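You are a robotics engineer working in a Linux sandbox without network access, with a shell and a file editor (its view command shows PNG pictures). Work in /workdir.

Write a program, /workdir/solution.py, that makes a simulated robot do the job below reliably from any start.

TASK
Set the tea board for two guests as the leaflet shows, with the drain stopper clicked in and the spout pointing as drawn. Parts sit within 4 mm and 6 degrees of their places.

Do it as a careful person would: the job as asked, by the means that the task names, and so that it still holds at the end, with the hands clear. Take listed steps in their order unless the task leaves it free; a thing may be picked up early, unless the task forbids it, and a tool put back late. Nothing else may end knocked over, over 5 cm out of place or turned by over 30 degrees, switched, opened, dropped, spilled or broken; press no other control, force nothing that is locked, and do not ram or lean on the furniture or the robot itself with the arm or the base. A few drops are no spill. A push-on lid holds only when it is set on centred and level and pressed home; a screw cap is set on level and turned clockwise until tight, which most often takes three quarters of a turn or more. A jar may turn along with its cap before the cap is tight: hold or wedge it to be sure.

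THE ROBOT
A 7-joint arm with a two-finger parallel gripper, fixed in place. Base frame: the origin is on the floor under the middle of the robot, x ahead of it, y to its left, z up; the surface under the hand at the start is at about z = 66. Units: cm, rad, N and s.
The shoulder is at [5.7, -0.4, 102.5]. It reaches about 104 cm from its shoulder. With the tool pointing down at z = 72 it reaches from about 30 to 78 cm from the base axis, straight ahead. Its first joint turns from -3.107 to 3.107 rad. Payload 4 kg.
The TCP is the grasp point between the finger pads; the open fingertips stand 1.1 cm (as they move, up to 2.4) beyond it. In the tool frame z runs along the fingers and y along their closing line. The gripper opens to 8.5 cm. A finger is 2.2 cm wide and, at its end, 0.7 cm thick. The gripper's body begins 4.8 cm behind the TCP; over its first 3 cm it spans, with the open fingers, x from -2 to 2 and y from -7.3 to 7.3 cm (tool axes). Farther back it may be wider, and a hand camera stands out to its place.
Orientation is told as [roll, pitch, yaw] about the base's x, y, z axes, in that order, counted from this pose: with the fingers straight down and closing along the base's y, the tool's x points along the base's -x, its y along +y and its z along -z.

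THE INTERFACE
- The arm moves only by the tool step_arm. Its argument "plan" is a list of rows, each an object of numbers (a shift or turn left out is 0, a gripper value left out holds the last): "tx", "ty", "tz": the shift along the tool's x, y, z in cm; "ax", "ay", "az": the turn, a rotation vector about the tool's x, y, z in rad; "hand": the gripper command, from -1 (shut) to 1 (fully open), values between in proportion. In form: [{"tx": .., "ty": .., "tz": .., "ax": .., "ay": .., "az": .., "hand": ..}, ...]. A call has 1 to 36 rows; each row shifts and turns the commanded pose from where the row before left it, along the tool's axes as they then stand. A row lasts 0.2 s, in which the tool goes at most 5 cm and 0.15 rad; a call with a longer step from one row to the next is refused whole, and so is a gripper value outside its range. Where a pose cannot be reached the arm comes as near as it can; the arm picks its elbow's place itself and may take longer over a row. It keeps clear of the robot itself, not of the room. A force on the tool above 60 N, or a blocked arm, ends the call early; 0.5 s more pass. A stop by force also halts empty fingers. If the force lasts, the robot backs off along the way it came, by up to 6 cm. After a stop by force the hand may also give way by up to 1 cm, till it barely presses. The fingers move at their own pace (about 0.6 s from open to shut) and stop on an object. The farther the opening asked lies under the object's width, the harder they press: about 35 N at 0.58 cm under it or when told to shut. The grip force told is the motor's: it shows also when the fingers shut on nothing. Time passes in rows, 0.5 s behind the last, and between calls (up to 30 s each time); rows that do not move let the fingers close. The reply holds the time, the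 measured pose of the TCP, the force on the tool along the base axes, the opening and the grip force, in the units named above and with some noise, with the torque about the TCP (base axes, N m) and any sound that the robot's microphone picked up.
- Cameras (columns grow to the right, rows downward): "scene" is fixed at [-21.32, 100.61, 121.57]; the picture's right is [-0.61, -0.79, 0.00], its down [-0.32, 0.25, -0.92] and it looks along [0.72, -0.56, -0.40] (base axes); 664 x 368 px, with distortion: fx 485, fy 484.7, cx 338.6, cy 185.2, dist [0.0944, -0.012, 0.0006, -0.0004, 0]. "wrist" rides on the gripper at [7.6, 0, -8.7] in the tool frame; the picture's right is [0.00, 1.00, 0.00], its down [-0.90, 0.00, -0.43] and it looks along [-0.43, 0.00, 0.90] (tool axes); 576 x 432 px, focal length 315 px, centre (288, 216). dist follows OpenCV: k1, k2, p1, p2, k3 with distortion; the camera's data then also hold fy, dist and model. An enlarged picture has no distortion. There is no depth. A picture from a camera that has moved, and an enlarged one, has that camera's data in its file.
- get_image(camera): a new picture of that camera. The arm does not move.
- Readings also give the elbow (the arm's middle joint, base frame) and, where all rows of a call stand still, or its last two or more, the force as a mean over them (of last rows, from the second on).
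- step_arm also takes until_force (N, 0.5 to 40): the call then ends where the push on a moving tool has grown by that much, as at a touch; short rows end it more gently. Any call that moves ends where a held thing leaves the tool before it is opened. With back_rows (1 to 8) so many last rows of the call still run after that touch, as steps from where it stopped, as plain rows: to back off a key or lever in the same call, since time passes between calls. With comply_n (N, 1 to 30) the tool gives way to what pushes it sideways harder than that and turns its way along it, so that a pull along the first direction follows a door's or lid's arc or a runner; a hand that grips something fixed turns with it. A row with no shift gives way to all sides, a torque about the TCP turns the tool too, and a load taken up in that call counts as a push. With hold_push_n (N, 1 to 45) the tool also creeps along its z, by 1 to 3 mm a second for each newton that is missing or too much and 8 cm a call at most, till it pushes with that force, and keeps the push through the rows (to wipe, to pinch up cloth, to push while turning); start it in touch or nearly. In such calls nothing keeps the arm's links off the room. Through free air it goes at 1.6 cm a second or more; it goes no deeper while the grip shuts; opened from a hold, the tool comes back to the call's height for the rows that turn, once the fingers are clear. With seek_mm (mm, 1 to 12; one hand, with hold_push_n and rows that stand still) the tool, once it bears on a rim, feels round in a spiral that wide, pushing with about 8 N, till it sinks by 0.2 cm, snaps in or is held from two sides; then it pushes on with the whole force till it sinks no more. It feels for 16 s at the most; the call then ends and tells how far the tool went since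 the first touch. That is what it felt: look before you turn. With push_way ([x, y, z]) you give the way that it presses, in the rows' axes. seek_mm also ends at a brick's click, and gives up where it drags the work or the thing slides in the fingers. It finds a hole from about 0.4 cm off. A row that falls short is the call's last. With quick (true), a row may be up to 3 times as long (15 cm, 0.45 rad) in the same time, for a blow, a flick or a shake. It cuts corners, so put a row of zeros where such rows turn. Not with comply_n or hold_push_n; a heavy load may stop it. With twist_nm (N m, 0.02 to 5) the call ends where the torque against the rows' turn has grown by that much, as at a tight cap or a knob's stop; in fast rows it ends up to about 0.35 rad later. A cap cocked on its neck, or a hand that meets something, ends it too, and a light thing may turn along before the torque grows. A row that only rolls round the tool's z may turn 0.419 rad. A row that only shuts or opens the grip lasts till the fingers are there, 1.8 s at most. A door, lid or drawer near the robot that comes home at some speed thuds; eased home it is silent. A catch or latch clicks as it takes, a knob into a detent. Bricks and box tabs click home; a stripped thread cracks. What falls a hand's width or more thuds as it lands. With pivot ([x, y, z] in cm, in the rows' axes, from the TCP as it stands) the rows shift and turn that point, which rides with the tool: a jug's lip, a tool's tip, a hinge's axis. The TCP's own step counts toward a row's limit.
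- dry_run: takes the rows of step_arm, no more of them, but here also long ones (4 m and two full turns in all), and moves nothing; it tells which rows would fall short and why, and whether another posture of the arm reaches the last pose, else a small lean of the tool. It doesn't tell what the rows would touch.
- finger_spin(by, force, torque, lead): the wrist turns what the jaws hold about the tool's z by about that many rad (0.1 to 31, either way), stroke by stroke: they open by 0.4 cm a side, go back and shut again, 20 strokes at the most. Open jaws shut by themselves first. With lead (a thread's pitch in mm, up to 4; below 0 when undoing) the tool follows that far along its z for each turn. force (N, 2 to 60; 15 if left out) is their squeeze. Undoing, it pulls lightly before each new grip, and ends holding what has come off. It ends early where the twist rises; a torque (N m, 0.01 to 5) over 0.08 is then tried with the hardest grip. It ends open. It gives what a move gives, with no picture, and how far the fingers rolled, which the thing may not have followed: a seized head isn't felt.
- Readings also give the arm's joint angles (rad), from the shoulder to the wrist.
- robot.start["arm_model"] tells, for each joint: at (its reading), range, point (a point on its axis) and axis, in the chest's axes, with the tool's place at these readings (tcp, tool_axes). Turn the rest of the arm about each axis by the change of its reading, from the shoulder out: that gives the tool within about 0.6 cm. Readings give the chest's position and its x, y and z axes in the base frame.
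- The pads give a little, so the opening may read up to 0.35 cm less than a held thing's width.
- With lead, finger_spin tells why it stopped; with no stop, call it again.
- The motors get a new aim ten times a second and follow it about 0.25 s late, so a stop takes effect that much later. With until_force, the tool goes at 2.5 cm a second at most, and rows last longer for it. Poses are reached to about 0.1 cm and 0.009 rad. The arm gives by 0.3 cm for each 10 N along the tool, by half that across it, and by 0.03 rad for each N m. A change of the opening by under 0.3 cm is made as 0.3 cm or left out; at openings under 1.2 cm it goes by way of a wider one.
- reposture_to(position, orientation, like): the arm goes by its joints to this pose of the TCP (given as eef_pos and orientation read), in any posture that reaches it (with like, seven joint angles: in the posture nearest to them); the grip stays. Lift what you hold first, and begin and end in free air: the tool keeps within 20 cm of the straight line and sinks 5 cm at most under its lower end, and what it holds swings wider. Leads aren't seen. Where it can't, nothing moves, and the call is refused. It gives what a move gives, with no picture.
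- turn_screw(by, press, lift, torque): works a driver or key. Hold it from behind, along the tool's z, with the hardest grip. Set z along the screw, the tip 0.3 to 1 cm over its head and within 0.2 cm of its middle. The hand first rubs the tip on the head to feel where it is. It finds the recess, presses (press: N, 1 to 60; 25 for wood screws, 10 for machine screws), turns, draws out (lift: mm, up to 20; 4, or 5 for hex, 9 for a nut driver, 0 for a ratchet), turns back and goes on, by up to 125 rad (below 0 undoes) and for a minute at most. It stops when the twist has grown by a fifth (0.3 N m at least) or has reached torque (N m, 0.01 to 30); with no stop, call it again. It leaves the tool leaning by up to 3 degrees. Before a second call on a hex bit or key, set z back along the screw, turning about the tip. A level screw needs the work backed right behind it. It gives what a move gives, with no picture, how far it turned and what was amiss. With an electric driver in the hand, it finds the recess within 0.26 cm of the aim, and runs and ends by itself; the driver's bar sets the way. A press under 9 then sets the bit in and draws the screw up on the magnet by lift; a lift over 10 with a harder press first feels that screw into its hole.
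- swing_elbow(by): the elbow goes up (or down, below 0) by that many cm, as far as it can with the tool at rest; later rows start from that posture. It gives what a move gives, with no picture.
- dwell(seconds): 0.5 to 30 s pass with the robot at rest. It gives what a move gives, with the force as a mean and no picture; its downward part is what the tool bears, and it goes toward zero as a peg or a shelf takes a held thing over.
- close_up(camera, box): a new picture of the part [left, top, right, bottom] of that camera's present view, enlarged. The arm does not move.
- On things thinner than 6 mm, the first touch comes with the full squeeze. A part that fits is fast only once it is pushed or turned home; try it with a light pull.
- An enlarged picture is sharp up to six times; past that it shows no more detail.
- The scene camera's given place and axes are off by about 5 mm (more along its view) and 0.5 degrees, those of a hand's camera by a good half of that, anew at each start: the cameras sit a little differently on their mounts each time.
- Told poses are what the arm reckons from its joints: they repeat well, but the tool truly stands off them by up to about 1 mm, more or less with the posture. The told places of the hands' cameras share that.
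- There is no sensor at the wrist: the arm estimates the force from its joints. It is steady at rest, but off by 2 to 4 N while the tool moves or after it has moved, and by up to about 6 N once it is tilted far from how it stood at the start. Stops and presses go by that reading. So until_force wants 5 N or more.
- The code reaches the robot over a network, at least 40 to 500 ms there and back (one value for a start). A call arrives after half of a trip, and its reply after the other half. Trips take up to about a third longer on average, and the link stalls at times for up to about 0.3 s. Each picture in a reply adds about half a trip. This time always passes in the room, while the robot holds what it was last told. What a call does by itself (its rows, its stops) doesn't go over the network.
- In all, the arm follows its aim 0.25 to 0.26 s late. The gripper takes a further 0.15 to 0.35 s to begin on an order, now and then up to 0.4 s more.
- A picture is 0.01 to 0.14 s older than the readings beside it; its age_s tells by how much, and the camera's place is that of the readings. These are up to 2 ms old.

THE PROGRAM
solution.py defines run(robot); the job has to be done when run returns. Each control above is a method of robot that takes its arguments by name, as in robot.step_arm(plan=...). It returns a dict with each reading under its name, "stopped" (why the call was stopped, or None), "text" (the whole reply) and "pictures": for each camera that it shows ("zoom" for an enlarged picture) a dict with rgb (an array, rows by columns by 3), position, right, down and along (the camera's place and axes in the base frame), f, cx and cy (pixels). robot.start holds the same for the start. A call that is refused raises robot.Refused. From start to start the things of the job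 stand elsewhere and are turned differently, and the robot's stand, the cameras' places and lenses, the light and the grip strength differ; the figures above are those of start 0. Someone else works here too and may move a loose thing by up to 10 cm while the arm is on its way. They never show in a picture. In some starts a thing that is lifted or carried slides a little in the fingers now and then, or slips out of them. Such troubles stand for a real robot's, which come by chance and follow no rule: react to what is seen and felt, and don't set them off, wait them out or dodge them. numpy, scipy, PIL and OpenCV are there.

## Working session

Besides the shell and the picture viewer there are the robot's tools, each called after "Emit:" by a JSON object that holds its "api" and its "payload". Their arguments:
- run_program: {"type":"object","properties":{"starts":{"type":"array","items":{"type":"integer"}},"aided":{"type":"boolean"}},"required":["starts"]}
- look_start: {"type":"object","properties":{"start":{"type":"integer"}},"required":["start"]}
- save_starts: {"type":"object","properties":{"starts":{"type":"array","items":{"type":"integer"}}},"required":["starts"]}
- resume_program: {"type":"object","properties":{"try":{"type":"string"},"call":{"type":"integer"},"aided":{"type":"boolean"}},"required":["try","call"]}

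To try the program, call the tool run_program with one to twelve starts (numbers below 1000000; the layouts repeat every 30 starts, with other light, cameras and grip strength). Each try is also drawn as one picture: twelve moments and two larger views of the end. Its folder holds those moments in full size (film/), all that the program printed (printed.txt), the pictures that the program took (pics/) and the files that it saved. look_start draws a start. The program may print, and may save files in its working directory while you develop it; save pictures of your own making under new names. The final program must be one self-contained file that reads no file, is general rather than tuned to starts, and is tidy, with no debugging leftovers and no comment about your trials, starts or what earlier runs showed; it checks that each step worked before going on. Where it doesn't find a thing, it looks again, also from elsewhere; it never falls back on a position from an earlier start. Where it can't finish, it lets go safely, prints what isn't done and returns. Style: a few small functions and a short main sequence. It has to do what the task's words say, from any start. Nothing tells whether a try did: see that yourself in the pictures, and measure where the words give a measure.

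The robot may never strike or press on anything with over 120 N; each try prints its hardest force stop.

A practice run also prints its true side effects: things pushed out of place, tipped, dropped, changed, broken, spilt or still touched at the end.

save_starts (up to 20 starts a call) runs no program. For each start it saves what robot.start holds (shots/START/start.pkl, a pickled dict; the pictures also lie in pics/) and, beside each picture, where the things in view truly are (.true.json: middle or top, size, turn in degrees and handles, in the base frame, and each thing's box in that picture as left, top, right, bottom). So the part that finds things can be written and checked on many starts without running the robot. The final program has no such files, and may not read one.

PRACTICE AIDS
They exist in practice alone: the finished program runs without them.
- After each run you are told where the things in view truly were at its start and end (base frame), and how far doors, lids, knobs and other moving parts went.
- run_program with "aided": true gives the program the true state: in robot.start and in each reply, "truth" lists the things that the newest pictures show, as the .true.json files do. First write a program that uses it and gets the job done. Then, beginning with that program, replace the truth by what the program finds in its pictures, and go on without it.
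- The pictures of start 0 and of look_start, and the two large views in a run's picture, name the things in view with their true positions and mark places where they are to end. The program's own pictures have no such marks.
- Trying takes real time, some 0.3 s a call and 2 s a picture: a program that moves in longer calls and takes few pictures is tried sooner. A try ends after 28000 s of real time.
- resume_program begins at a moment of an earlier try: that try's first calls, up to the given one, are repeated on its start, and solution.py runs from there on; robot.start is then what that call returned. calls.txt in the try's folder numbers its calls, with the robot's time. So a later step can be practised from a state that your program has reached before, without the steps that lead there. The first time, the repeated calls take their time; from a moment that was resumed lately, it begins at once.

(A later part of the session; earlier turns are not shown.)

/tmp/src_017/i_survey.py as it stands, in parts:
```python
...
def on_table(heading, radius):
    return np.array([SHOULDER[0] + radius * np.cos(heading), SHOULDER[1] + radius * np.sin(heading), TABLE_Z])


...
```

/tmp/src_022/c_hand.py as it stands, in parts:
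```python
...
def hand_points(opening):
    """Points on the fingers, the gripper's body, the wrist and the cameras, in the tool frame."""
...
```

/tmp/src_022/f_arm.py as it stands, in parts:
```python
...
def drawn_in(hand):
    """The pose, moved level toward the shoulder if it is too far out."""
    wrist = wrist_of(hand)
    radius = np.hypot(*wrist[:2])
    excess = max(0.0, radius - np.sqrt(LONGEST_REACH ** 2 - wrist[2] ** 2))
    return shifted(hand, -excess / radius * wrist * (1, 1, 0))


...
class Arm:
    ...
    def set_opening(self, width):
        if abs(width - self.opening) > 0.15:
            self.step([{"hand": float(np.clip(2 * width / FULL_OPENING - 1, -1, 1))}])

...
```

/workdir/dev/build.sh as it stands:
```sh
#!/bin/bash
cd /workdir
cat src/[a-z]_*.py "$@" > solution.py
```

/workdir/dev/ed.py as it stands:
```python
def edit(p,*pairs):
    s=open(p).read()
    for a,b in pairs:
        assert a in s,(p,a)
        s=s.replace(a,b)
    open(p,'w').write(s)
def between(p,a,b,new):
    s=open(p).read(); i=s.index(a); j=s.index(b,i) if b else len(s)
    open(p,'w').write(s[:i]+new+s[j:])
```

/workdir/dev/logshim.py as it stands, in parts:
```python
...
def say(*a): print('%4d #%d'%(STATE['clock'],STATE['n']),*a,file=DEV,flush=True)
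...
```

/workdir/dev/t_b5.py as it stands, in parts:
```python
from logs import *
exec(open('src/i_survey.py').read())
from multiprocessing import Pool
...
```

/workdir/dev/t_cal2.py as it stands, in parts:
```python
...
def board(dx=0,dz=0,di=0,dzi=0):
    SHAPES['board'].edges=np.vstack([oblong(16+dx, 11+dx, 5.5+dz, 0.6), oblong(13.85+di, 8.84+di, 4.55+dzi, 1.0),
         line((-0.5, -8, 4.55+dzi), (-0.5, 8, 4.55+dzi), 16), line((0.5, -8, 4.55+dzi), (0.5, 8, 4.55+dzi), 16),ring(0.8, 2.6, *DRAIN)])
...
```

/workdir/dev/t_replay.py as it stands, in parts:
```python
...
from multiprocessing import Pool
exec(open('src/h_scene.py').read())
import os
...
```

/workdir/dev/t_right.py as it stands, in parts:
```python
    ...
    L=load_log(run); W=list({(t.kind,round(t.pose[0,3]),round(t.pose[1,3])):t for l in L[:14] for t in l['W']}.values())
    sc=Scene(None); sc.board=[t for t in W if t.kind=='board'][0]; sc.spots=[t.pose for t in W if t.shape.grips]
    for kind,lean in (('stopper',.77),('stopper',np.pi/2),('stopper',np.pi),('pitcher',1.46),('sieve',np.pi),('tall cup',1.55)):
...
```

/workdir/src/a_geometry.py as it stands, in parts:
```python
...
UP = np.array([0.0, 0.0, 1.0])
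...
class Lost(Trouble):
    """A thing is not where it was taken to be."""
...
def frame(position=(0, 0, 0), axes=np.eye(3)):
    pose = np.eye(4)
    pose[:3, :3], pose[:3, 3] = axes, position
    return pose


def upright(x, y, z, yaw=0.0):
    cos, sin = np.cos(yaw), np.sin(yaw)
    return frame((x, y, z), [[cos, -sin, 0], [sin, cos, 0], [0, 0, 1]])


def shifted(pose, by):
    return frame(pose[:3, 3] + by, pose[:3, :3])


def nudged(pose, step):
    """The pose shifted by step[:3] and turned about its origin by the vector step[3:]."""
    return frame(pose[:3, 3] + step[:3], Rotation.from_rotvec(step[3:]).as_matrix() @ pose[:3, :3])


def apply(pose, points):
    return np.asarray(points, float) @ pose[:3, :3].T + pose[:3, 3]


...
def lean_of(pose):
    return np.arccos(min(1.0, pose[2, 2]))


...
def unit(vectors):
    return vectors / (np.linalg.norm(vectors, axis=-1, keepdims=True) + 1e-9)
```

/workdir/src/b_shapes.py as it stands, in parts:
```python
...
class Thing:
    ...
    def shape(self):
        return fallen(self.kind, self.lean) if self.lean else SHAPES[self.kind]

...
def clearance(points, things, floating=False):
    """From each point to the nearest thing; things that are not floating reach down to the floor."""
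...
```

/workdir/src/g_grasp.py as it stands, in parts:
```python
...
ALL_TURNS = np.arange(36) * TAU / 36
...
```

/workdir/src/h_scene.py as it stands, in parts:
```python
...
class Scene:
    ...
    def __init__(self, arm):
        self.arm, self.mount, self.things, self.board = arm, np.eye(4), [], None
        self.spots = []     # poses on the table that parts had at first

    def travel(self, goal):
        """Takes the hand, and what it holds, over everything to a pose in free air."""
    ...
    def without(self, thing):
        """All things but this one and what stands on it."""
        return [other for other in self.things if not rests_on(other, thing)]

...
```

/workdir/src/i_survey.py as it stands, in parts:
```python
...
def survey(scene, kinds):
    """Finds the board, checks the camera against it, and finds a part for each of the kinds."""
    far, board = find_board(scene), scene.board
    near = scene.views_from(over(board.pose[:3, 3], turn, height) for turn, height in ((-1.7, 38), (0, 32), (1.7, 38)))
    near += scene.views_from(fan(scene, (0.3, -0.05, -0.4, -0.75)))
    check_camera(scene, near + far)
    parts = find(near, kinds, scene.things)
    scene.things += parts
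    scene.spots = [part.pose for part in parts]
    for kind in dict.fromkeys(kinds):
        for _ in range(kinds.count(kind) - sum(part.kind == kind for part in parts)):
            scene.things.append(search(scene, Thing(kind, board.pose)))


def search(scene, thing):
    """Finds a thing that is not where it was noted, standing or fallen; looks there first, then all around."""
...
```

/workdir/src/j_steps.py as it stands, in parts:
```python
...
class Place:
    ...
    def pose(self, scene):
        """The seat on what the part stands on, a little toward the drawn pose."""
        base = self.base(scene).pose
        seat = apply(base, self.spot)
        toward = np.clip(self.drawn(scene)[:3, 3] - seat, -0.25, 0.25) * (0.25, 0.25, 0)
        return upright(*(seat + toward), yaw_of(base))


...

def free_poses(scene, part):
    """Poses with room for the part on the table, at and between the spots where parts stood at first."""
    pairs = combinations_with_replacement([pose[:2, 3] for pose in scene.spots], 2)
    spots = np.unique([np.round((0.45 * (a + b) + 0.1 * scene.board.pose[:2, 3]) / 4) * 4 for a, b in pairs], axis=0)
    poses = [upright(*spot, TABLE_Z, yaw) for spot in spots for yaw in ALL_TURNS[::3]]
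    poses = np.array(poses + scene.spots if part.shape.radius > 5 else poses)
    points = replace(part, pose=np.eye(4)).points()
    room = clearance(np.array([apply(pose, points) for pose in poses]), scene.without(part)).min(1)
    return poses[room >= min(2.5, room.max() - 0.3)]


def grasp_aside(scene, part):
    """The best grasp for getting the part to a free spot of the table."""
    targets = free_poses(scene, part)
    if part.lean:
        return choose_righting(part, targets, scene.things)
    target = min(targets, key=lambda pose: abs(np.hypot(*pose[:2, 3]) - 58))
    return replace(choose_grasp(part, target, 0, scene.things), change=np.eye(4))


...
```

View /workdir/m.png

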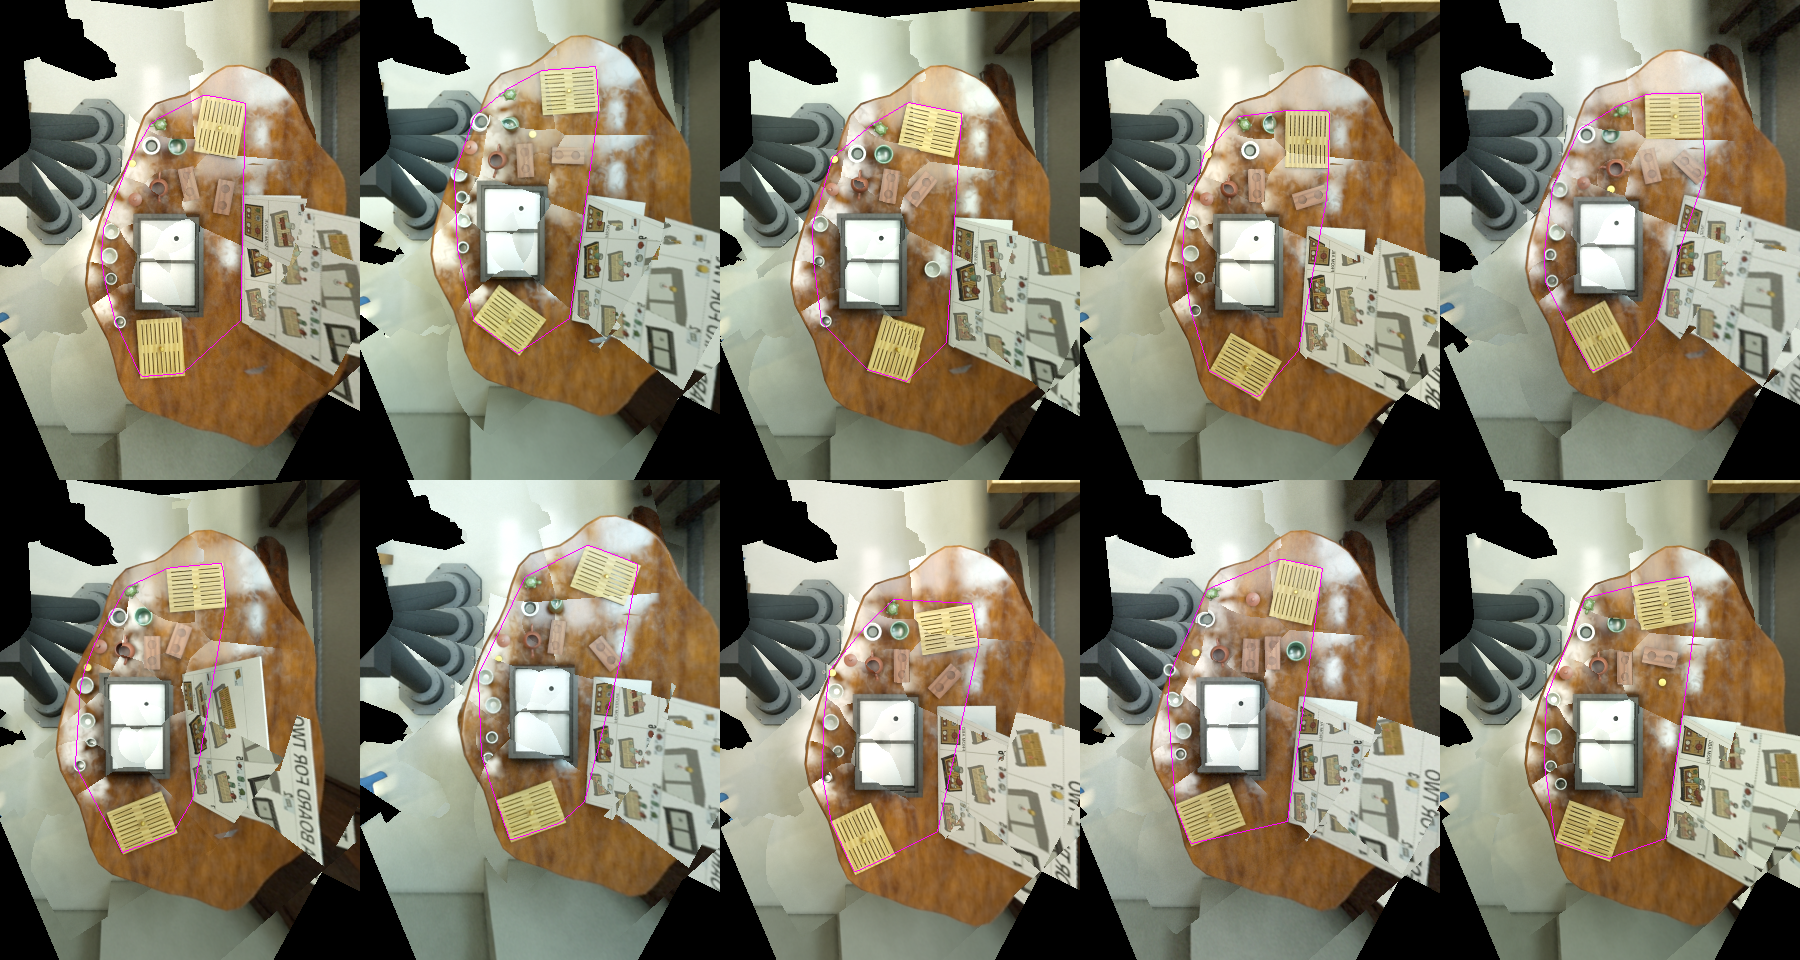

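```bash
cd /workdir && cat > /tmp/e6.py <<'EOF'
import sys; sys.path.insert(0,'dev')
from ed import *
between('src/j_steps.py','def free_poses(','def grasp_aside(','''def free_poses(scene, part):
    """Poses that leave the part most room, on the stretch of the table where the things stood at first."""
    others, points = scene.without(part), replace(part, pose=np.eye(4)).points()
    area = cv2.convexHull(np.vstack([thing.points()[:, :2] for thing in scene.at_first]).astype(np.float32))
    spots = [on_table(heading, radius) for heading, radius in product(np.arange(-2, 2, 0.05), range(28, 84, 3))]
    spots = np.array([spot for spot in spots if cv2.pointPolygonTest(area, spot[:2], True) > 2])
    poses = [upright(*spot, yaw) for spot in spots[np.argsort(-clearance(spots, others))[:60]] for yaw in ALL_TURNS[::3]]
    poses = np.array(poses + [thing.pose for thing in scene.at_first if thing.kind == part.kind])
    room = clearance(np.array([apply(pose, points) for pose in poses]), others).min(1)
    return poses[room >= min(2.5, room.max() - 0.3)]


''')
edit('src/h_scene.py',("self.spots = []     # poses on the table that parts had at first","self.at_first = []      # the things as the survey found them"))
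edit('src/i_survey.py',("    scene.spots = [part.pose for part in parts]\n",""),
("            scene.things.append(search(scene, Thing(kind, board.pose)))\n","            scene.things.append(search(scene, Thing(kind, board.pose)))\n    scene.at_first = [replace(thing) for thing in scene.things]\n"))
edit('dev/t_right.py',("sc.spots=[t.pose for t in W if t.shape.grips]","sc.at_first=W"))
EOF
python3 /tmp/e6.py; export OMP_NUM_THREADS=1; time python3 dev/t_right.py 10 | grep "stopper\|NONE"
```

```text
020_start30 stopper 44 0.8s -0.45>0.32 L0 c1
020_start30 stopper 90 3.7s 0.45>-0.35 L44 c24 | -0.45>0.32 L0 c1
020_start30 stopper 180 6.3s -0.60>0.97 L90 c51 | -0.60>0.97 L0 c8
020_start31 stopper 44 0.9s -0.45>0.32 L0 c1
020_start31 stopper 90 3.3s 0.30>-0.50 L44 c27 | -0.45>0.32 L0 c1
020_start31 stopper 180 3.5s -0.70>0.87 L90 c48 | -0.60>0.97 L0 c4
020_start32 stopper 44 0.5s NONE r57 room 0.0
020_start32 stopper 90 4.7s 0.00>0.80 L44 c25 | -0.45>0.32 L0 c1
020_start32 stopper 180 7.1s -0.70>0.87 L90 c45 | -0.60>0.97 L0 c4
020_start33 stopper 44 2.0s -0.30>-0.30 L44 c28 | -0.45>0.32 L0 c1
020_start33 stopper 90 0.4s NONE r44 room 0.5
020_start33 stopper 180 15.2s -0.15>-0.15 L180 c85 | 0.88>-0.69 L90 c50 | -0.45>0.35 L44 c26 | -0.30>0.47 L0 c2
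020_start34 stopper 44 0.7s -0.30>0.47 L0 c3
020_start34 stopper 90 2.6s 0.15>-0.65 L44 c27 | -0.45>0.32 L0 c2
020_start34 stopper 180 3.8s -0.70>0.87 L90 c50 | -0.60>0.97 L0 c4
020_start35 stopper 44 0.3s NONE r44 room 0.1
020_start35 stopper 90 0.6s -0.70>0.87 L0 c9
020_start35 stopper 180 5.3s -0.60>0.97 L90 c51 | -0.45>0.35 L44 c24 | -0.45>0.32 L0 c1
020_start36 stopper 44 0.7s -0.45>0.32 L0 c1
020_start36 stopper 90 4.3s -0.45>0.35 L44 c22 | -0.45>0.32 L0 c1
020_start36 stopper 180 3.3s -0.60>0.97 L90 c47 | -0.70>0.87 L0 c4
020_start37 stopper 44 0.8s 0.30>-0.47 L0 c3
020_start37 stopper 90 3.2s 0.30>-0.50 L44 c25 | -0.45>0.32 L0 c1
020_start37 stopper 180 5.4s -0.60>0.97 L90 c50 | -0.60>0.97 L0 c4
020_start38 stopper 44 0.7s 0.15>0.92 L0 c3
020_start38 stopper 90 0.5s NONE r68 room 2.1
020_start38 stopper 180 2.9s -0.60>0.97 L90 c58 | -0.60>0.97 L0 c7
020_start39 stopper 44 0.4s NONE r76 room 0.2
020_start39 stopper 90 0.5s NONE r75 room 0.5
020_start39 stopper 180 10.3s 0.97>-0.60 L90 c46 | -0.60>0.97 L0 c4
020_start39 tall cup 88 0.3s NONE r62 room 0.0
[(('pitcher', 1.5, 1), 7), (('pitcher', 1.5, 2), 3), (('sieve', 3.1, 2), 10), (('stopper', 0.8, 'fail'), 3), (('stopper', 0.8, 1), 6), (('stopper', 0.8, 2), 1), (('stopper', 1.6, 'fail'), 3), (('stopper', 1.6, 1), 1), (('stopper', 1.6, 2), 6), (('stopper', 3.1, 2), 8), (('stopper', 3.1, 3), 1), (('stopper', 3.1, 4), 1), (('tall cup', 1.6, 'fail'), 1), (('tall cup', 1.6, 1), 4), (('tall cup', 1.6, 2), 5)]
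real	3m7.156s
user	3m4.798s
sys	0m2.198s
```

```bash
cd /workdir && cat > dev/tipshim.py <<'EOF'

# development only: lays some parts on their side, to exercise the righting
_pick2=pick_up; TIP={'stopper':1,'pitcher':1,'sieve':1,'tall cup':2}; RNG=[]
def pick_up(scene,grasp):
    _pick2(scene,grasp); arm,part=scene.arm,grasp.part
    if not RNG: RNG.append(np.random.default_rng(int(abs(arm.pose[0,3])*1000)))
    if grasp.change is None and TIP.get(part.kind):
        TIP[part.kind]-=1; rng=RNG[0]; p=part.pose
        a=rng.choice([-1,1])*rng.uniform(.5,.8); t=np.arcsin(arm.pose[2,0])
        if not -.65<t+a<1: a=-a
        c=frame(p[:3,3]+UP*part.shape.height/2); to=unit((scene.board.pose[:3,3]-p[:3,3])*(1,1,0))*1.0
        goal=c@nudged(np.eye(4),np.r_[to+UP*0.5,-arm.pose[:3,1]*a*np.sign(np.cross(arm.pose[:3,1],-UP)@arm.pose[:3,0]+1e-9)*-1])@np.linalg.inv(c)@arm.pose
        goal=drawn_in(goal)
        while clearance(apply(goal,hand_points(arm.opening+1.5)),scene.without(part)).min()<1 or apply(goal,hand_points(8))[:,2].min()<67: goal=shifted(goal,UP)
        with suppress(Trouble): scene.travel(goal)
        say('TIPPED',part.kind,'lean %d h %.1f'%(np.degrees(lean_of(part.pose)),part.pose[2,3]-66))
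        arm.grasp=None; arm.set_opening(min(8.5,arm.opening+1.5)); arm.robot.dwell(seconds=2)
        raise Lost(part,'was tipped')
EOF
dev/build.sh dev/logshim.py dev/tipshim.py && python3 -c "import solution"
```

```text
(no output)
```

Emit:
{"api": "run_program", "payload": {"starts": [60,61,64], "aided": true}}

```text
start 60: the program ran to its end; ended at 641 s after 350 calls; force stops 0; side effects: none; picture: runs/024_start60/film.png
truly, at the start (base frame, cm): draining tea board middle [60.5, 42.0, 68.7], turned -90.0 degrees; bamboo grate middle [58.3, 70.4, 67.4], turned 176.0 degrees; twin coaster middle [67.6, 16.1, 66.6], turned -103.0 degrees; tall aroma cup middle [41.4, 47.5, 68.6], turned -140.0 degrees; wide tasting cup middle [41.3, 40.0, 67.5], turned 54.0 degrees; bamboo grate middle [77.9, -2.7, 67.4], turned -169.0 degrees; twin coaster middle [79.2, 20.4, 66.6], turned 100.0 degrees; tall aroma cup middle [45.1, 61.7, 68.6], turned 37.0 degrees; wide tasting cup middle [41.9, 32.2, 67.5], turned 97.0 degrees; clay teapot middle [57.8, 17.4, 68.5], turned -85.0 degrees; clay teapot lid middle [49.8, 21.4, 67.4], turned -82.0 degrees; sharing pitcher middle [63.2, 4.0, 69.3], turned -95.0 degrees; leaf sieve middle [55.3, 3.7, 67.3], turned -95.0 degrees; clay tortoise middle [57.6, -3.5, 67.3], turned -92.0 degrees; drain stopper middle [49.1, 9.4, 66.9], turned -76.0 degrees
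truly, at the end (base frame, cm): draining tea board middle [60.5, 42.0, 68.7], turned -90.0 degrees; bamboo grate middle [60.4, 34.6, 71.9], turned 90.0 degrees; twin coaster middle [67.6, 16.1, 66.6], turned -103.0 degrees; tall aroma cup middle [41.4, 47.5, 68.6], turned -140.0 degrees; wide tasting cup middle [41.3, 40.0, 67.5], turned 54.0 degrees; bamboo grate middle [60.4, 49.4, 71.9], turned -90.0 degrees; twin coaster middle [79.2, 20.4, 66.6], turned 100.0 degrees; tall aroma cup middle [45.1, 61.7, 68.6], turned 37.0 degrees; wide tasting cup middle [41.9, 32.2, 67.5], turned 97.0 degrees; clay teapot middle [65.7, 49.7, 74.0], turned -90.0 degrees; clay teapot lid middle [49.8, 21.4, 67.4], turned -82.0 degrees; sharing pitcher middle [61.5, 4.9, 69.5], turned -90.0 degrees; leaf sieve middle [54.9, 3.6, 67.3], turned -95.0 degrees; clay tortoise middle [65.3, 30.7, 72.7], turned -90.0 degrees
the stopper was tipped
the pitcher was tipped
the pitcher was not found
the pitcher is not where it was
the pitcher is not where it was
the pitcher is not where it was
the pitcher is not where it was
the pitcher was not found
the pitcher could not be set in its place
not done: pitcher, lid, sieve, coaster, coaster, wide cup, wide cup, tall cup, tall cup

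start 61: the program ran to its end; ended at 786 s after 458 calls; force stops 0; side effects: none; picture: runs/024_start61/film.png
truly, at the start (base frame, cm): draining tea board middle [55.5, 37.0, 68.7], turned -90.0 degrees; bamboo grate middle [52.3, 69.7, 67.4], turned 49.0 degrees; twin coaster middle [60.6, 10.3, 66.6], turned -90.0 degrees; tall aroma cup middle [38.9, 50.7, 68.6], turned -78.0 degrees; wide tasting cup middle [38.6, 33.8, 67.5], turned -89.0 degrees; bamboo grate middle [76.4, -8.0, 67.4], turned -92.0 degrees; twin coaster middle [74.5, 18.3, 66.6], turned -94.0 degrees; tall aroma cup middle [38.5, 43.8, 68.6], turned -79.0 degrees; wide tasting cup middle [39.6, 24.2, 67.5], turned -5.0 degrees; clay teapot middle [51.5, 12.1, 68.5], turned -90.0 degrees; clay teapot lid middle [44.1, 9.0, 67.4], turned -90.0 degrees; sharing pitcher middle [60.9, 0.3, 69.3], turned -93.0 degrees; leaf sieve middle [48.6, -2.2, 67.3], turned 56.0 degrees; clay tortoise middle [58.2, -10.1, 67.3], turned 0.0 degrees; drain stopper middle [39.5, 16.9, 66.9], turned 88.0 degrees
truly, at the end (base frame, cm): draining tea board middle [55.5, 37.0, 68.7], turned -90.0 degrees; bamboo grate middle [55.4, 29.6, 71.9], turned 90.0 degrees; twin coaster middle [49.9, 44.2, 72.1], turned -89.0 degrees; tall aroma cup middle [49.9, 47.0, 75.0], turned -47.0 degrees; wide tasting cup middle [50.0, 41.5, 73.9], turned -90.0 degrees; bamboo grate middle [55.4, 44.4, 71.9], turned -90.0 degrees; twin coaster middle [50.0, 29.8, 72.1], turned -90.0 degrees; tall aroma cup middle [50.1, 32.5, 75.0], turned 120.0 degrees; wide tasting cup middle [50.1, 27.0, 73.9], turned 4.0 degrees; clay teapot middle [60.7, 44.5, 74.0], turned -91.0 degrees; clay teapot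 lid middle [60.7, 44.3, 77.2], turned 179.0 degrees; sharing pitcher middle [61.0, 33.0, 74.8], turned -76.0 degrees; leaf sieve middle [61.2, 33.0, 77.8], turned 67.0 degrees; clay tortoise middle [60.5, 25.7, 72.7], turned -90.0 degrees; drain stopper middle [58.5, 29.5, 69.1], turned 67.0 degrees; leaflet middle [85.6, 48.5, 79.3], turned -81.0 degrees
the stopper was tipped
the pitcher was tipped
the sieve was tipped
the tall cup was tipped
the tall cup was tipped
worst 14 tall cup 0.22 stopper 0.05 teapot 1.00 stopper 0.00

start 64: the program ran to its end; ended at 177 s after 88 calls; force stops 0; side effects: none; picture: runs/024_start64/film.png
truly, at the start (base frame, cm): draining tea board middle [55.5, 42.0, 68.7], turned -90.0 degrees; bamboo grate middle [63.2, 70.9, 67.4], turned -163.0 degrees; twin coaster middle [61.2, 16.9, 66.6], turned -81.0 degrees; tall aroma cup middle [40.5, 61.7, 68.6], turned 166.0 degrees; wide tasting cup middle [74.8, 44.5, 67.5], turned 165.0 degrees; bamboo grate middle [74.9, -1.9, 67.4], turned -78.0 degrees; twin coaster middle [71.9, 18.0, 66.6], turned -51.0 degrees; tall aroma cup middle [38.0, 41.8, 68.6], turned -55.0 degrees; wide tasting cup middle [38.4, 30.0, 67.5], turned 172.0 degrees; clay teapot middle [51.5, 16.7, 68.5], turned -85.0 degrees; clay teapot lid middle [42.4, 18.1, 67.4], turned -93.0 degrees; sharing pitcher middle [59.3, 6.5, 69.3], turned -90.0 degrees; leaf sieve middle [50.8, 6.3, 67.3], turned -84.0 degrees; clay tortoise middle [57.9, -2.4, 67.3], turned -51.0 degrees; drain stopper middle [43.5, 8.3, 66.9], turned -35.0 degrees
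truly, at the end (base frame, cm): draining tea board middle [55.5, 42.0, 68.7], turned -90.0 degrees; bamboo grate middle [63.2, 70.9, 67.4], turned -163.0 degrees; twin coaster middle [61.2, 16.9, 66.6], turned -81.0 degrees; tall aroma cup middle [40.5, 61.7, 68.6], turned 166.0 degrees; wide tasting cup middle [74.8, 44.5, 67.5], turned 165.0 degrees; bamboo grate middle [74.9, -1.9, 67.4], turned -78.0 degrees; twin coaster middle [71.9, 18.0, 66.6], turned -51.0 degrees; tall aroma cup middle [38.0, 41.8, 68.6], turned -55.0 degrees; wide tasting cup middle [38.4, 30.0, 67.5], turned 172.0 degrees; clay teapot middle [51.5, 16.7, 68.5], turned -85.0 degrees; clay teapot lid middle [42.4, 18.1, 67.4], turned -93.0 degrees; sharing pitcher middle [59.3, 6.5, 69.3], turned -90.0 degrees; leaf sieve middle [50.8, 6.3, 67.3], turned -84.0 degrees; clay tortoise middle [57.9, -2.4, 67.3], turned -51.0 degrees; drain stopper middle [50.8, 69.1, 67.2], turned -93.0 degrees
the stopper was tipped
the stopper is not where it was
the stopper cannot be gripped where it stands
the stopper cannot be gripped where it stands
the stopper cannot be gripped where it stands
the stopper cannot be gripped where it stands
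the stopper cannot be gripped where it stands
the stopper could not be set in its place
not done: stopper, grate, grate, teapot, tortoise, pitcher, lid, sieve, coaster, coaster, wide cup, wide cup, tall cup, tall cup
```

```bash
cd /workdir && for s in 60 61 64; do echo == $s; awk '/TIPPED/{c=22} c-->0' runs/024_start$s/dev.txt | cut -c1-210 | head -$([ $s = 61 ] && echo 130 || echo 50); done
```

```text
== 60
  94 #39 TIPPED stopper lean 28 h 3.6
  97 #41 PRINT the stopper was tipped
  99 #42 SEARCH stopper [49.97 10.45 69.65]
 106 #49     sighted stopper [(0.89, 50.1, 10.6, 66.0, 0, 'L0'), (0.61, 50.0, 10.3, 66.0, -19, 'L44'), (0.59, 50.1, 10.7, 66.0, -28, 'L44')]
 106 #49 FOUND [50.09 10.58 66.  ] lean 0 err [0.09 0.08 0.  ] yaw 0.0 true tilt 0
 111 #51     approach stopper ok ['0.96/0.9', '0.96/0.9'] moved [ 0. -0. -0.] err [ 0.1   0.07 -0.  ] yaw 0.0 true tilt 0
 111 #51 pick stopper [50.1  10.57 66.  ] grip 0.0 tilt 0.00 cost 1.1 gap 1.8 lean 0 -> 0
 114 #54     pick_up stopper ok ['0.92/1.0', '0.92/1.0'] moved [ 0.01 -0.   -0.  ] err [ 0.11  0.07 -0.  ] yaw 0.0 true tilt 0
 124 #59     held stopper ok ['0.89/0.6', '0.93/0.6', '0.94/0.6'] moved [-0.05  0.04 -0.  ] lean 0.4 err [0.08 0.02 0.02] yaw -0.0 true tilt 1 w 2.38
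 124 #59     line_up board ok ['0.91/0.4', '0.91/0.4'] moved [-0.04 -0.07  0.01] err [ 0.04  0.08 -0.02] yaw -0.0 true tilt 0
 129 #62     touch True [ 0.02 -0.05  0.26] [ 0.56  1.21  0.06  0.86 -0.06  1.07  0.01]
 134 #67     sits_right board ok ['0.91/0.5', '0.91/0.5'] moved [ 0.03  0.01 -0.01] err [ 0.07  0.09 -0.03] yaw -0.1 true tilt 0
 134 #67     sits_right stopper ok ['0.96/0.9', '0.96/0.9'] moved [-0.02  0.04 -0.  ] err [ 0.06  0.07 -0.08] yaw 0.0 true tilt 0
 134 #67     sits stopper True 0.03
 144 #71 HEARD snap
 151 #76     approach grate ok ['0.97/1.0', '0.97/1.0'] moved [-0.02 -0.04 -0.  ] err [ 0.04  0.   -0.  ] yaw -0.5 true tilt 0
 151 #76 pick grate [77.94 -2.7  66.  ] grip 0.0 tilt 0.15 cost 2.5 gap 1.8 lean 0 -> 0
 155 #79     pick_up grate ok ['0.96/0.8', '0.95/0.8'] moved [-0.01 -0.02  0.  ] err [ 0.03 -0.02  0.  ] yaw -0.5 true tilt 0
 166 #84     held grate ok ['0.92/0.7', '0.92/0.7', '0.89/0.7'] moved [-0.03  0.11  0.02] lean 0.4 err [0.04 0.09 0.12] yaw 0.1 true tilt 0 w 1.4
 166 #84     line_up board ok ['0.96/0.2', '0.95/0.2'] moved [0. 0. 0.] err [ 0.07  0.09 -0.03] yaw -0.1 true tilt 0
 176 #86     touch True [-0.1   0.06  0.03] [ 0.7   1.24 -0.05  0.69  0.01  1.07  0.33]
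 182 #91     sits_right board ok ['0.94/0.6', '0.94/0.6'] moved [-0.01  0.03 -0.01] err [ 0.07  0.12 -0.04] yaw 0.0 true tilt 0
 292 #153 TIPPED pitcher lean 43 h 4.3
 296 #155 PRINT the pitcher was tipped
 297 #156 SEARCH pitcher [65.5   5.06 70.34]
 304 #163     sighted pitcher [(0.43, 61.8, 5.0, 66.0, 95, 'L83'), (0.35, 61.7, 5.0, 66.0, -85, 'L83'), (0.23, 62.9, 5.1, 66.0, 0, 'L180')]
 313 #169     sighted pitcher [(0.47, 62.0, 5.1, 66.0, 96, 'L83'), (0.41, 61.6, 5.0, 66.0, -84, 'L83'), (0.27, 62.8, 5.2, 66.0, 0, 'L180')]
 351 #197     sighted pitcher [(0.51, 61.8, 5.1, 66.0, 99, 'L83'), (0.4, 61.9, 5.1, 66.0, -83, 'L83'), (0.28, 62.3, 5.8, 66.0, 0, 'L180')]
 351 #197 PRINT the pitcher was not found
 380 #201     approach pitcher MISSED ['0.09/0.9', '0.09/0.9', '0.16/0.9'] moved [0. 0. 0.] err [4.   0.16 5.34] yaw 0.0 true tilt 61
 380 #201 PRINT the pitcher is not where it was
 381 #202 SEARCH pitcher [65.5   5.06 70.34]
 390 #208     sighted pitcher [(0.41, 61.8, 5.0, 66.0, 96, 'L83'), (0.37, 61.5, 5.0, 66.0, -83, 'L83'), (0.25, 62.9, 5.2, 66.0, 0, 'L180')]
 399 #214     sighted pitcher [(0.47, 62.0, 5.0, 66.0, 95, 'L83'), (0.3, 62.9, 5.2, 66.0, 0, 'L180'), (0.37, 61.7, 5.0, 66.0, -84, 'L83')]
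 439 #242     sighted pitcher [(0.57, 61.6, 5.0, 66.0, 97, 'L83'), (0.42, 61.3, 5.0, 66.0, -84, 'L83'), (0.39, 62.4, 5.1, 66.0, 96, 'L83')]
 439 #242 FOUND [61.56  5.01 66.  ] lean 83 err [0.06 0.11 1.  ] yaw -173.5 true tilt 61
 464 #244     approach pitcher ok ['0.53/0.9', '0.49/0.9', '0.60/0.9', '0.49/0.9'] moved [ 0.02 -0.05 -0.29] err [0.08 0.06 0.71] yaw -172.8 true tilt 61
 464 #244 pick pitcher [61.58  4.96 65.71] grip 0.0 tilt 0.70 cost 4.2 gap 1.8 lean 83 -> 0
 467 #247     pick_up pitcher MISSED ['0.35/0.9', '0.45/0.9', '0.52/0.9'] moved [0. 0. 0.] err [0.08 0.06 0.71] yaw -172.8 true tilt 61
 467 #247 PRINT the pitcher is not where it was
 469 #248 SEARCH pitcher [61.58  4.96 65.71]
 477 #255     sighted pitcher [(0.5, 61.5, 4.9, 66.0, 102, 'L83'), (0.46, 61.7, 5.1, 66.0, 90, 'L83'), (0.42, 61.6, 5.0, 66.0, -92, 'L83')]
 486 #261     sighted pitcher [(0.51, 62.0, 5.0, 66.0, 95, 'L83'), (0.47, 61.7, 5.0, 66.0, -86, 'L83'), (0.31, 62.8, 5.1, 66.0, 0, 'L180')]
 524 #289     sighted pitcher [(0.54, 61.6, 5.0, 66.0, 99, 'L83'), (0.45, 62.2, 5.1, 66.0, 98, 'L83'), (0.42, 61.5, 5.0, 66.0, -82, 'L83')]
== 61
  92 #39 TIPPED stopper lean 31 h 3.7
  96 #41 PRINT the stopper was tipped
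  97 #42 SEARCH stopper [40.66 17.74 69.66]
 104 #49     sighted stopper [(0.78, 41.5, 18.1, 66.0, -68, 'L44'), (0.67, 41.5, 18.1, 66.0, 112, 'L44'), (0.68, 41.8, 18.2, 68.2, 0, 'L0')]
 104 #49 FOUND [41.53 18.1  66.  ] lean 44 err [ 0.13 -0.1   0.6 ] yaw -161.8 true tilt 44
 113 #51     approach stopper ok ['0.77/0.6', '0.77/0.6', '0.53/0.9'] moved [-0.01  0.01 -0.  ] err [ 0.12 -0.1   0.6 ] yaw -162.0 true tilt 44
 113 #51 pick stopper [41.52 18.1  66.  ] grip 0.0 tilt -0.15 cost 4.4 gap 1.8 lean 44 -> 0
 117 #54     pick_up stopper ok ['0.77/0.6', '0.75/0.6', '0.37/0.8'] moved [-0.02 -0.05 -0.  ] err [ 0.1  -0.14  0.6 ] yaw -162.5 true tilt 44
 128 #59     held stopper ok ['0.96/0.5', '0.94/0.5', '0.94/0.5'] moved [ 0.01 -0.12 -0.01] lean 0.3 err [-0.05 -0.17 -0.01] yaw 0.0 true tilt 0 w 2.4
 136 #63 put aside stopper [85.45 20.29 66.  ] tilt 0.61 [ 0.07  1.22 -0.26  1.03  0.01  0.34  0.43]
 136 #63 SEARCH stopper [85.45 20.29 66.  ]
 144 #70     sighted stopper [(0.86, 85.5, 20.3, 66.0, 0, 'L0'), (0.62, 85.6, 20.7, 66.0, 169, 'L44'), (0.56, 85.9, 20.4, 66.0, 95, 'L44')]
 144 #70 FOUND [85.48 20.34 66.  ] lean 0 err [ 0.08 -0.16  0.  ] yaw 0.0 true tilt 0
 148 #72     approach stopper ok ['0.90/0.9', '0.90/0.9'] moved [-0.03  0.07  0.  ] err [ 0.05 -0.09  0.  ] yaw 0.0 true tilt 0
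 148 #72 pick stopper [85.45 20.41 66.  ] grip 0.0 tilt 0.45 cost 2.3 gap 1.8 lean 0 -> 0
 152 #75     pick_up stopper ok ['0.86/0.9', '0.87/0.9'] moved [-0.03 -0.09  0.  ] err [ 0.02 -0.19  0.  ] yaw 0.0 true tilt 0
 163 #80     held stopper ok ['0.89/0.6', '0.96/0.6', '0.92/0.5'] moved [-0.01 -0.19 -0.02] lean 0.2 err [-0.12 -0.13 -0.03] yaw 0.0 true tilt 1 w 2.31
 163 #80     line_up board ok ['0.93/0.3', '0.93/0.3'] moved [-0.08 -0.07  0.01] err [ 0.   -0.21  0.01] yaw -0.0 true tilt 0
 167 #83     touch True [0.01 0.03 0.33] [ 0.98  1.    0.47  1.67 -0.12  0.25 -0.82]
 173 #88     sits_right board ok ['0.93/0.6', '0.93/0.6'] moved [0.01 0.03 0.03] err [ 0.01 -0.18  0.04] yaw 0.0 true tilt 0
 173 #88     sits_right stopper ok ['0.90/0.9', '0.91/0.9'] moved [-0.01 -0.07  0.  ] err [ 0.01 -0.22 -0.01] yaw 0.0 true tilt 0
 173 #88     sits stopper True 0.11
 327 #175 TIPPED pitcher lean 32 h 4.0
 331 #177 PRINT the pitcher was tipped
 332 #178 SEARCH pitcher [62.42  1.12 70.01]
 339 #185     sighted pitcher [(0.86, 62.6, 1.0, 66.0, 0, 'L0'), (0.4, 62.6, 1.0, 66.0, 0, 'L180'), (0.38, 62.6, 1.1, 66.0, 0, 'L180')]
 339 #185 FOUND [62.62  0.96 66.  ] lean 0 err [ 0.02 -0.24  0.  ] yaw 0.0 true tilt 0
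 343 #187     approach pitcher ok ['0.92/0.9', '0.92/0.9'] moved [-0.03  0.03  0.  ] err [-0.01 -0.21  0.  ] yaw 0.0 true tilt 0
 343 #187 pick pitcher [62.59  0.99 66.  ] grip 0.0 tilt 0.00 cost 0.5 gap 1.8 lean 0 -> 0
 345 #190     pick_up pitcher ok ['0.85/1.0', '0.86/1.0'] moved [ 0.   -0.01  0.02] err [-0.01 -0.22  0.02] yaw 0.0 true tilt 0
 357 #195     held pitcher ok ['0.78/0.7', '0.78/0.7', '0.78/0.7'] moved [ 0.04 -0.08  0.01] lean 0.1 err [ 0.06 -0.16  0.13] yaw 0.0 true tilt 0 w 5.4
 357 #195     line_up board ok ['0.93/0.2', '0.93/0.2'] moved [0. 0. 0.] err [ 0.06 -0.18  0.05] yaw -0.0 true tilt 0
 362 #198     touch True [0.03 0.04 0.  ] [ 0.55  1.06  0.03  1.02 -0.03  1.06  0.01]
 367 #203     sits_right board ok ['0.95/0.4', '0.95/0.4'] moved [0.03 0.02 0.  ] err [ 0.09 -0.16  0.05] yaw -0.0 true tilt 0
 367 #203     sits_right pitcher ok ['0.88/0.9', '0.88/0.9'] moved [ 0.02 -0.03 -0.  ] err [ 0.13 -0.16  0.05] yaw -0.0 true tilt 0
 367 #203     sits pitcher True 0.12
 370 #205     approach lid ok ['0.86/1.0', '0.86/1.0'] moved [ 0.09  0.   -0.  ] err [ 0.06 -0.18  0.  ] yaw 0.0 true tilt 0
 370 #205 pick lid [44.16  8.82 66.  ] grip 0.0 tilt -0.15 cost 2.5 gap 1.8 lean 0 -> 0
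 373 #208     pick_up lid ok ['0.90/1.0', '0.90/1.0'] moved [-0.03 -0.04  0.01] err [ 0.02 -0.21  0.01] yaw 0.0 true tilt 0
 387 #214     held lid ok ['0.72/0.6', '0.77/0.6', '0.77/0.6'] moved [-0.17 -0.15 -0.04] lean 0.4 err [-0.04 -0.09  0.02] yaw 0.0 true tilt 1 w 1.29
 387 #214     line_up teapot ok ['0.73/0.6', '0.73/0.6'] moved [-0.14 -0.06 -0.  ] err [-0.03 -0.14  0.04] yaw 0.7 true tilt 0
 393 #217     touch True [ 0.08  0.04 -0.07] [ 0.76  1.15  0.43  0.76 -0.56  1.24 -1.81]
 398 #222     sits_right board ok ['0.95/0.3', '0.95/0.3'] moved [-0.02 -0.02 -0.01] err [ 0.07 -0.17  0.04] yaw -0.0 true tilt 0
 398 #222     sits_right lid ok ['0.80/1.0', '0.80/1.0'] moved [-0.03 -0.11 -0.  ] err [ 0.03 -0.09  0.03] yaw -0.0 true tilt 0
 415 #231 TIPPED sieve lean 38 h 3.8
 419 #233 PRINT the sieve was tipped
 420 #234 SEARCH sieve [49.6  -1.5  69.79]
 427 #241     sighted sieve [(0.85, 48.5, -2.0, 66.0, 0, 'L0'), (0.63, 48.5, -1.8, 66.0, -164, 'L50'), (0.59, 48.5, -2.1, 66.0, -13, 'L50')]
 427 #241 FOUND [48.52 -2.02 66.  ] lean 0 err [ 0.02 -0.22  0.  ] yaw 0.0 true tilt 0
 433 #243     approach sieve ok ['0.89/1.0', '0.89/1.0'] moved [0.   0.   0.01] err [ 0.02 -0.22  0.01] yaw 0.0 true tilt 0
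 433 #243 pick sieve [48.52 -2.02 66.01] grip 0.0 tilt -0.15 cost 1.5 gap 1.8 lean 0 -> 0
 436 #246     pick_up sieve ok ['0.86/1.0', '0.86/1.0'] moved [-0.   -0.03  0.01] err [ 0.02 -0.25  0.02] yaw 0.0 true tilt 0
 447 #251     held sieve ok ['0.69/0.8', '0.70/0.8', '0.70/0.8'] moved [-0.06 -0.11  0.07] lean 0.2 err [ 0.03 -0.17  0.06] yaw 0.0 true tilt 0 w 5.64
 447 #251     line_up pitcher ok ['0.69/0.6', '0.69/0.6'] moved [-0.03  0.01  0.  ] err [ 0.08 -0.16  0.04] yaw 0.0 true tilt 0
 452 #254     touch True [0.06 0.05 0.04] [ 0.58  1.13  0.27  0.74 -0.31  1.42 -0.38]
 457 #259     sits_right board ok ['0.94/0.5', '0.94/0.5'] moved [ 0.03  0.02 -0.01] err [ 0.1  -0.15  0.03] yaw -0.0 true tilt 0
 457 #259     sits_right sieve ok ['0.90/0.9', '0.90/0.9'] moved [ 0.05 -0.05 -0.  ] err [ 0.01 -0.14  0.03] yaw -0.0 true tilt 0
 457 #259     sits sieve True 0.25
 461 #261     approach coaster ok ['0.86/1.0', '0.86/1.0'] moved [0.06 0.04 0.01] err [ 0.06 -0.21  0.04] yaw -0.4 true tilt 0
 461 #261 pick coaster [60.66 10.09 66.04] grip 0.0 tilt 0.00 cost 5.6 gap 1.8 lean 0 -> 0
 464 #264     pick_up coaster ok ['0.90/1.0', '0.90/1.0'] moved [0.01 0.06 0.02] err [ 0.07 -0.15  0.06] yaw -0.1 true tilt 0
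 476 #269     held coaster ok ['0.92/0.9', '0.92/0.9', '0.92/0.9'] moved [ 0.07 -0.03  0.  ] lean 0.1 err [ 0.18 -0.08  0.12] yaw -0.3 true tilt 0 w 5.4
 476 #269     line_up board ok ['0.96/0.2', '0.95/0.2'] moved [0. 0. 0.] err [ 0.1  -0.15  0.03] yaw -0.0 true tilt 0
 480 #272     touch True [-0.02 -0.02  0.02] [ 0.78  1.06 -0.02  1.14  0.02  0.95  0.78]
 486 #277     sits_right board ok ['0.95/0.4', '0.95/0.4'] moved [0.03 0.   0.03] err [ 0.13 -0.15  0.05] yaw -0.1 true tilt 0
 486 #277     sits_right coaster ok ['0.88/1.0', '0.88/1.0'] moved [-0.02  0.    0.01] err [ 0.2  -0.06  0.06] yaw 0.2 true tilt 0
 580 #340 TIPPED tall cup lean 45 h 4.3
 584 #342 PRINT the tall cup was tipped
 585 #343 SEARCH tall cup [40.71 51.6  70.27]
 592 #350     sighted tall cup [(0.79, 36.7, 48.5, 66.0, 151, 'L88'), (0.61, 36.6, 48.3, 66.0, -31, 'L88'), (0.43, 37.1, 48.9, 68.2, -28, 'L88')]
 592 #350 FOUND [36.73 48.47 66.  ] lean 88 err [ 0.13 -0.13  0.1 ] yaw -179.8 true tilt 89
 600 #352     approach tall cup ok ['0.80/0.9', '0.81/0.9'] moved [-0.02 -0.25  0.  ] err [ 0.14 -0.07  0.01] yaw -0.0 true tilt 0
 600 #352 pick tall cup [38.64 43.43 66.01] grip 0.0 tilt 0.00 cost 0.5 gap 1.8 lean 0 -> 0
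 603 #355     pick_up tall cup ok ['0.90/1.0', '0.90/1.0'] moved [-0.03 -0.01  0.  ] err [ 0.11 -0.09  0.01] yaw -0.0 true tilt 0
 612 #359 TIPPED tall cup lean 28 h 3.8
 616 #361 PRINT the tall cup was tipped
 618 #362 SEARCH tall cup [39.3  44.29 69.79]
 625 #369     sighted tall cup [(0.8, 37.2, 39.7, 66.0, 175, 'L88'), (0.59, 37.2, 39.6, 66.0, -8, 'L88'), (0.4, 38.1, 40.1, 68.2, 174, 'L88')]
 625 #369 FOUND [37.21 39.66 66.  ] lean 88 err [ 0.11 -0.14  0.1 ] yaw 180.0 true tilt 89
 633 #371     approach tall cup ok ['0.78/1.0', '0.79/1.0', '0.51/1.0'] moved [-0.12 -0.09 -0.  ] err [ 0.02 -0.14  0.1 ] yaw -179.8 true tilt 89
 633 #371 pick tall cup [36.62 48.46 66.  ] grip 0.0 tilt 0.79 cost 14.0 gap 0.7 lean 88 -> 0
 636 #374     pick_up tall cup ok ['0.79/0.9', '0.79/0.9', '0.56/0.8'] moved [ 0.07 -0.02  0.  ] err [ 0.09 -0.16  0.1 ] yaw 179.8 true tilt 89
 656 #380     held tall cup ok ['0.73/0.7', '0.82/0.7', '0.79/0.7'] moved [ 0.04 -0.15 -0.04] lean 0.6 err [ 0.08 -0.25  0.13] yaw 0.0 true tilt 1 w 3.36
 663 #384 put aside tall cup [48.95 -2.15 66.  ] tilt -0.75 [ 0.03  1.25  0.58  1.06 -0.63  1.75  0.04]
 663 #384 SEARCH tall cup [48.95 -2.15 66.  ]
 672 #391     sighted tall cup [(0.81, 48.9, -2.0, 66.0, 0, 'L0'), (0.34, 41.3, 1.1, 66.0, 133, 'L88'), (0.32, 48.0, -2.3, 66.0, -72, 'L88')]
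 672 #391 FOUND [48.86 -2.04 66.  ] lean 0 err [-0.04 -0.24  0.  ] yaw -0.0 true tilt 0
 679 #393     approach tall cup ok ['0.78/1.0', '0.78/1.0', '0.44/1.0'] moved [-0.06  0.02  0.  ] err [-0.05 -0.1   0.1 ] yaw 179.5 true tilt 89
 679 #393 pick tall cup [37.05 39.7  66.  ] grip 0.0 tilt -0.60 cost 4.2 gap 1.8 lean 88 -> 0
 682 #396     pick_up tall cup ok ['0.80/1.0', '0.81/1.0', '0.41/1.0'] moved [-0.08  0.02 -0.  ] err [-0.13 -0.09  0.1 ] yaw 179.5 true tilt 89
 700 #402     held tall cup ok ['0.83/0.7', '0.90/0.7', '0.90/0.7'] moved [-0.14 -0.09 -0.08] lean 0.7 err [-0.16 -0.07  0.3 ] yaw 0.0 true tilt 1 w 3.39
 707 #406 put aside tall cup [87.08 12.25 66.  ] tilt 0.94 [ 0.81  1.48  1.09  1.04 -0.42  0.43 -1.  ]
 707 #406 SEARCH tall cup [87.08 12.25 66.  ]
 715 #413     sighted tall cup [(0.81, 87.2, 12.2, 66.0, 0, 'L0'), (0.36, 87.3, 12.5, 66.0, 163, 'L88'), (0.33, 88.3, 13.3, 66.0, 138, 'L88')]
 715 #413 FOUND [87.19 12.19 66.  ] lean 0 err [-0.01 -0.21  0.  ] yaw -0.0 true tilt 0
 720 #415     approach tall cup ok ['0.84/0.9', '0.84/0.9'] moved [-0.03 -0.02  0.  ] err [-0.07 -0.26  0.  ] yaw -0.0 true tilt 0
== 64
  95 #39 TIPPED stopper lean 33 h 3.6
  98 #41 PRINT the stopper was tipped
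 100 #42 SEARCH stopper [44.53  9.3  69.62]
 108 #49     sighted stopper [(0.54, 43.7, 8.9, 66.0, 19, 'L90'), (0.52, 43.6, 9.2, 66.0, -165, 'L90'), (0.4, 44.3, 9.0, 66.0, 0, 'L180')]
 108 #49 FOUND [43.73  8.92 66.  ] lean 90 err [ 0.03 -0.18  0.7 ] yaw 59.9 true tilt 44
 114 #51     approach stopper ok ['0.50/1.0', '0.57/1.0', '0.54/1.0', '0.36/1.0'] moved [ 0.06 -0.16  0.11] err [ 0.09 -0.35  0.81] yaw 60.9 true tilt 44
 114 #51 pick stopper [43.79  8.75 66.11] grip 0.0 tilt -0.60 cost 3.7 gap 1.8 lean 90 -> 0
 118 #54     pick_up stopper MISSED ['0.51/1.0', '0.51/1.0', '0.51/1.0'] moved [0. 0. 0.] err [ 0.09 -0.35  0.81] yaw 60.9 true tilt 44
 118 #54 PRINT the stopper is not where it was
 120 #55 SEARCH stopper [43.79  8.75 66.11]
 129 #62     sighted stopper [(0.6, 43.7, 9.0, 66.0, 16, 'L44'), (0.55, 43.6, 9.1, 66.0, -160, 'L90'), (0.5, 43.8, 8.8, 66.0, 17, 'L90')]
 129 #62 FOUND [43.72  8.98 66.  ] lean 44 err [ 0.02 -0.12  0.7 ] yaw 57.1 true tilt 44
 136 #64     approach stopper ok ['0.50/0.6', '0.49/0.6', '0.54/0.7', '0.37/0.8'] moved [0.02 0.11 0.17] err [ 0.04 -0.01  0.87] yaw 54.9 true tilt 44
 136 #64 pick stopper [43.74  9.09 66.17] grip 0.0 tilt -0.30 cost 1.3 gap 1.8 lean 44 -> 0
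 139 #67     pick_up stopper ok ['0.61/0.6', '0.61/0.6', '0.26/0.8'] moved [ 0.01  0.06 -0.  ] err [0.05 0.05 0.87] yaw 53.5 true tilt 44
 152 #72     held stopper MISSED ['0.24/0.6', '0.44/0.6', '0.44/0.6'] moved [0. 0. 0.] lean 0.2 err [-0.18 -0.12  0.87] yaw -0.0 true tilt 58 w 2.63
 159 #76 put aside stopper [50.3 69.  66. ] tilt 0.47 [ 0.95  1.24 -0.12  0.84  0.13  0.6   0.01]
 159 #76 SEARCH stopper [50.3 69.  66. ]
 165 #83     sighted stopper [(0.61, 50.9, 68.9, 66.0, 84, 'L44'), (0.41, 50.9, 69.0, 66.0, -8, 'L44'), (0.26, 51.1, 68.8, 66.0, 0, 'L180')]
 165 #83 FOUND [50.86 68.92 66.  ] lean 44 err [ 0.06 -0.18  0.5 ] yaw 177.3 true tilt 44
 165 #83 PRINT the stopper cannot be gripped where it stands
 169 #84 PRINT the stopper cannot be gripped where it stands
```

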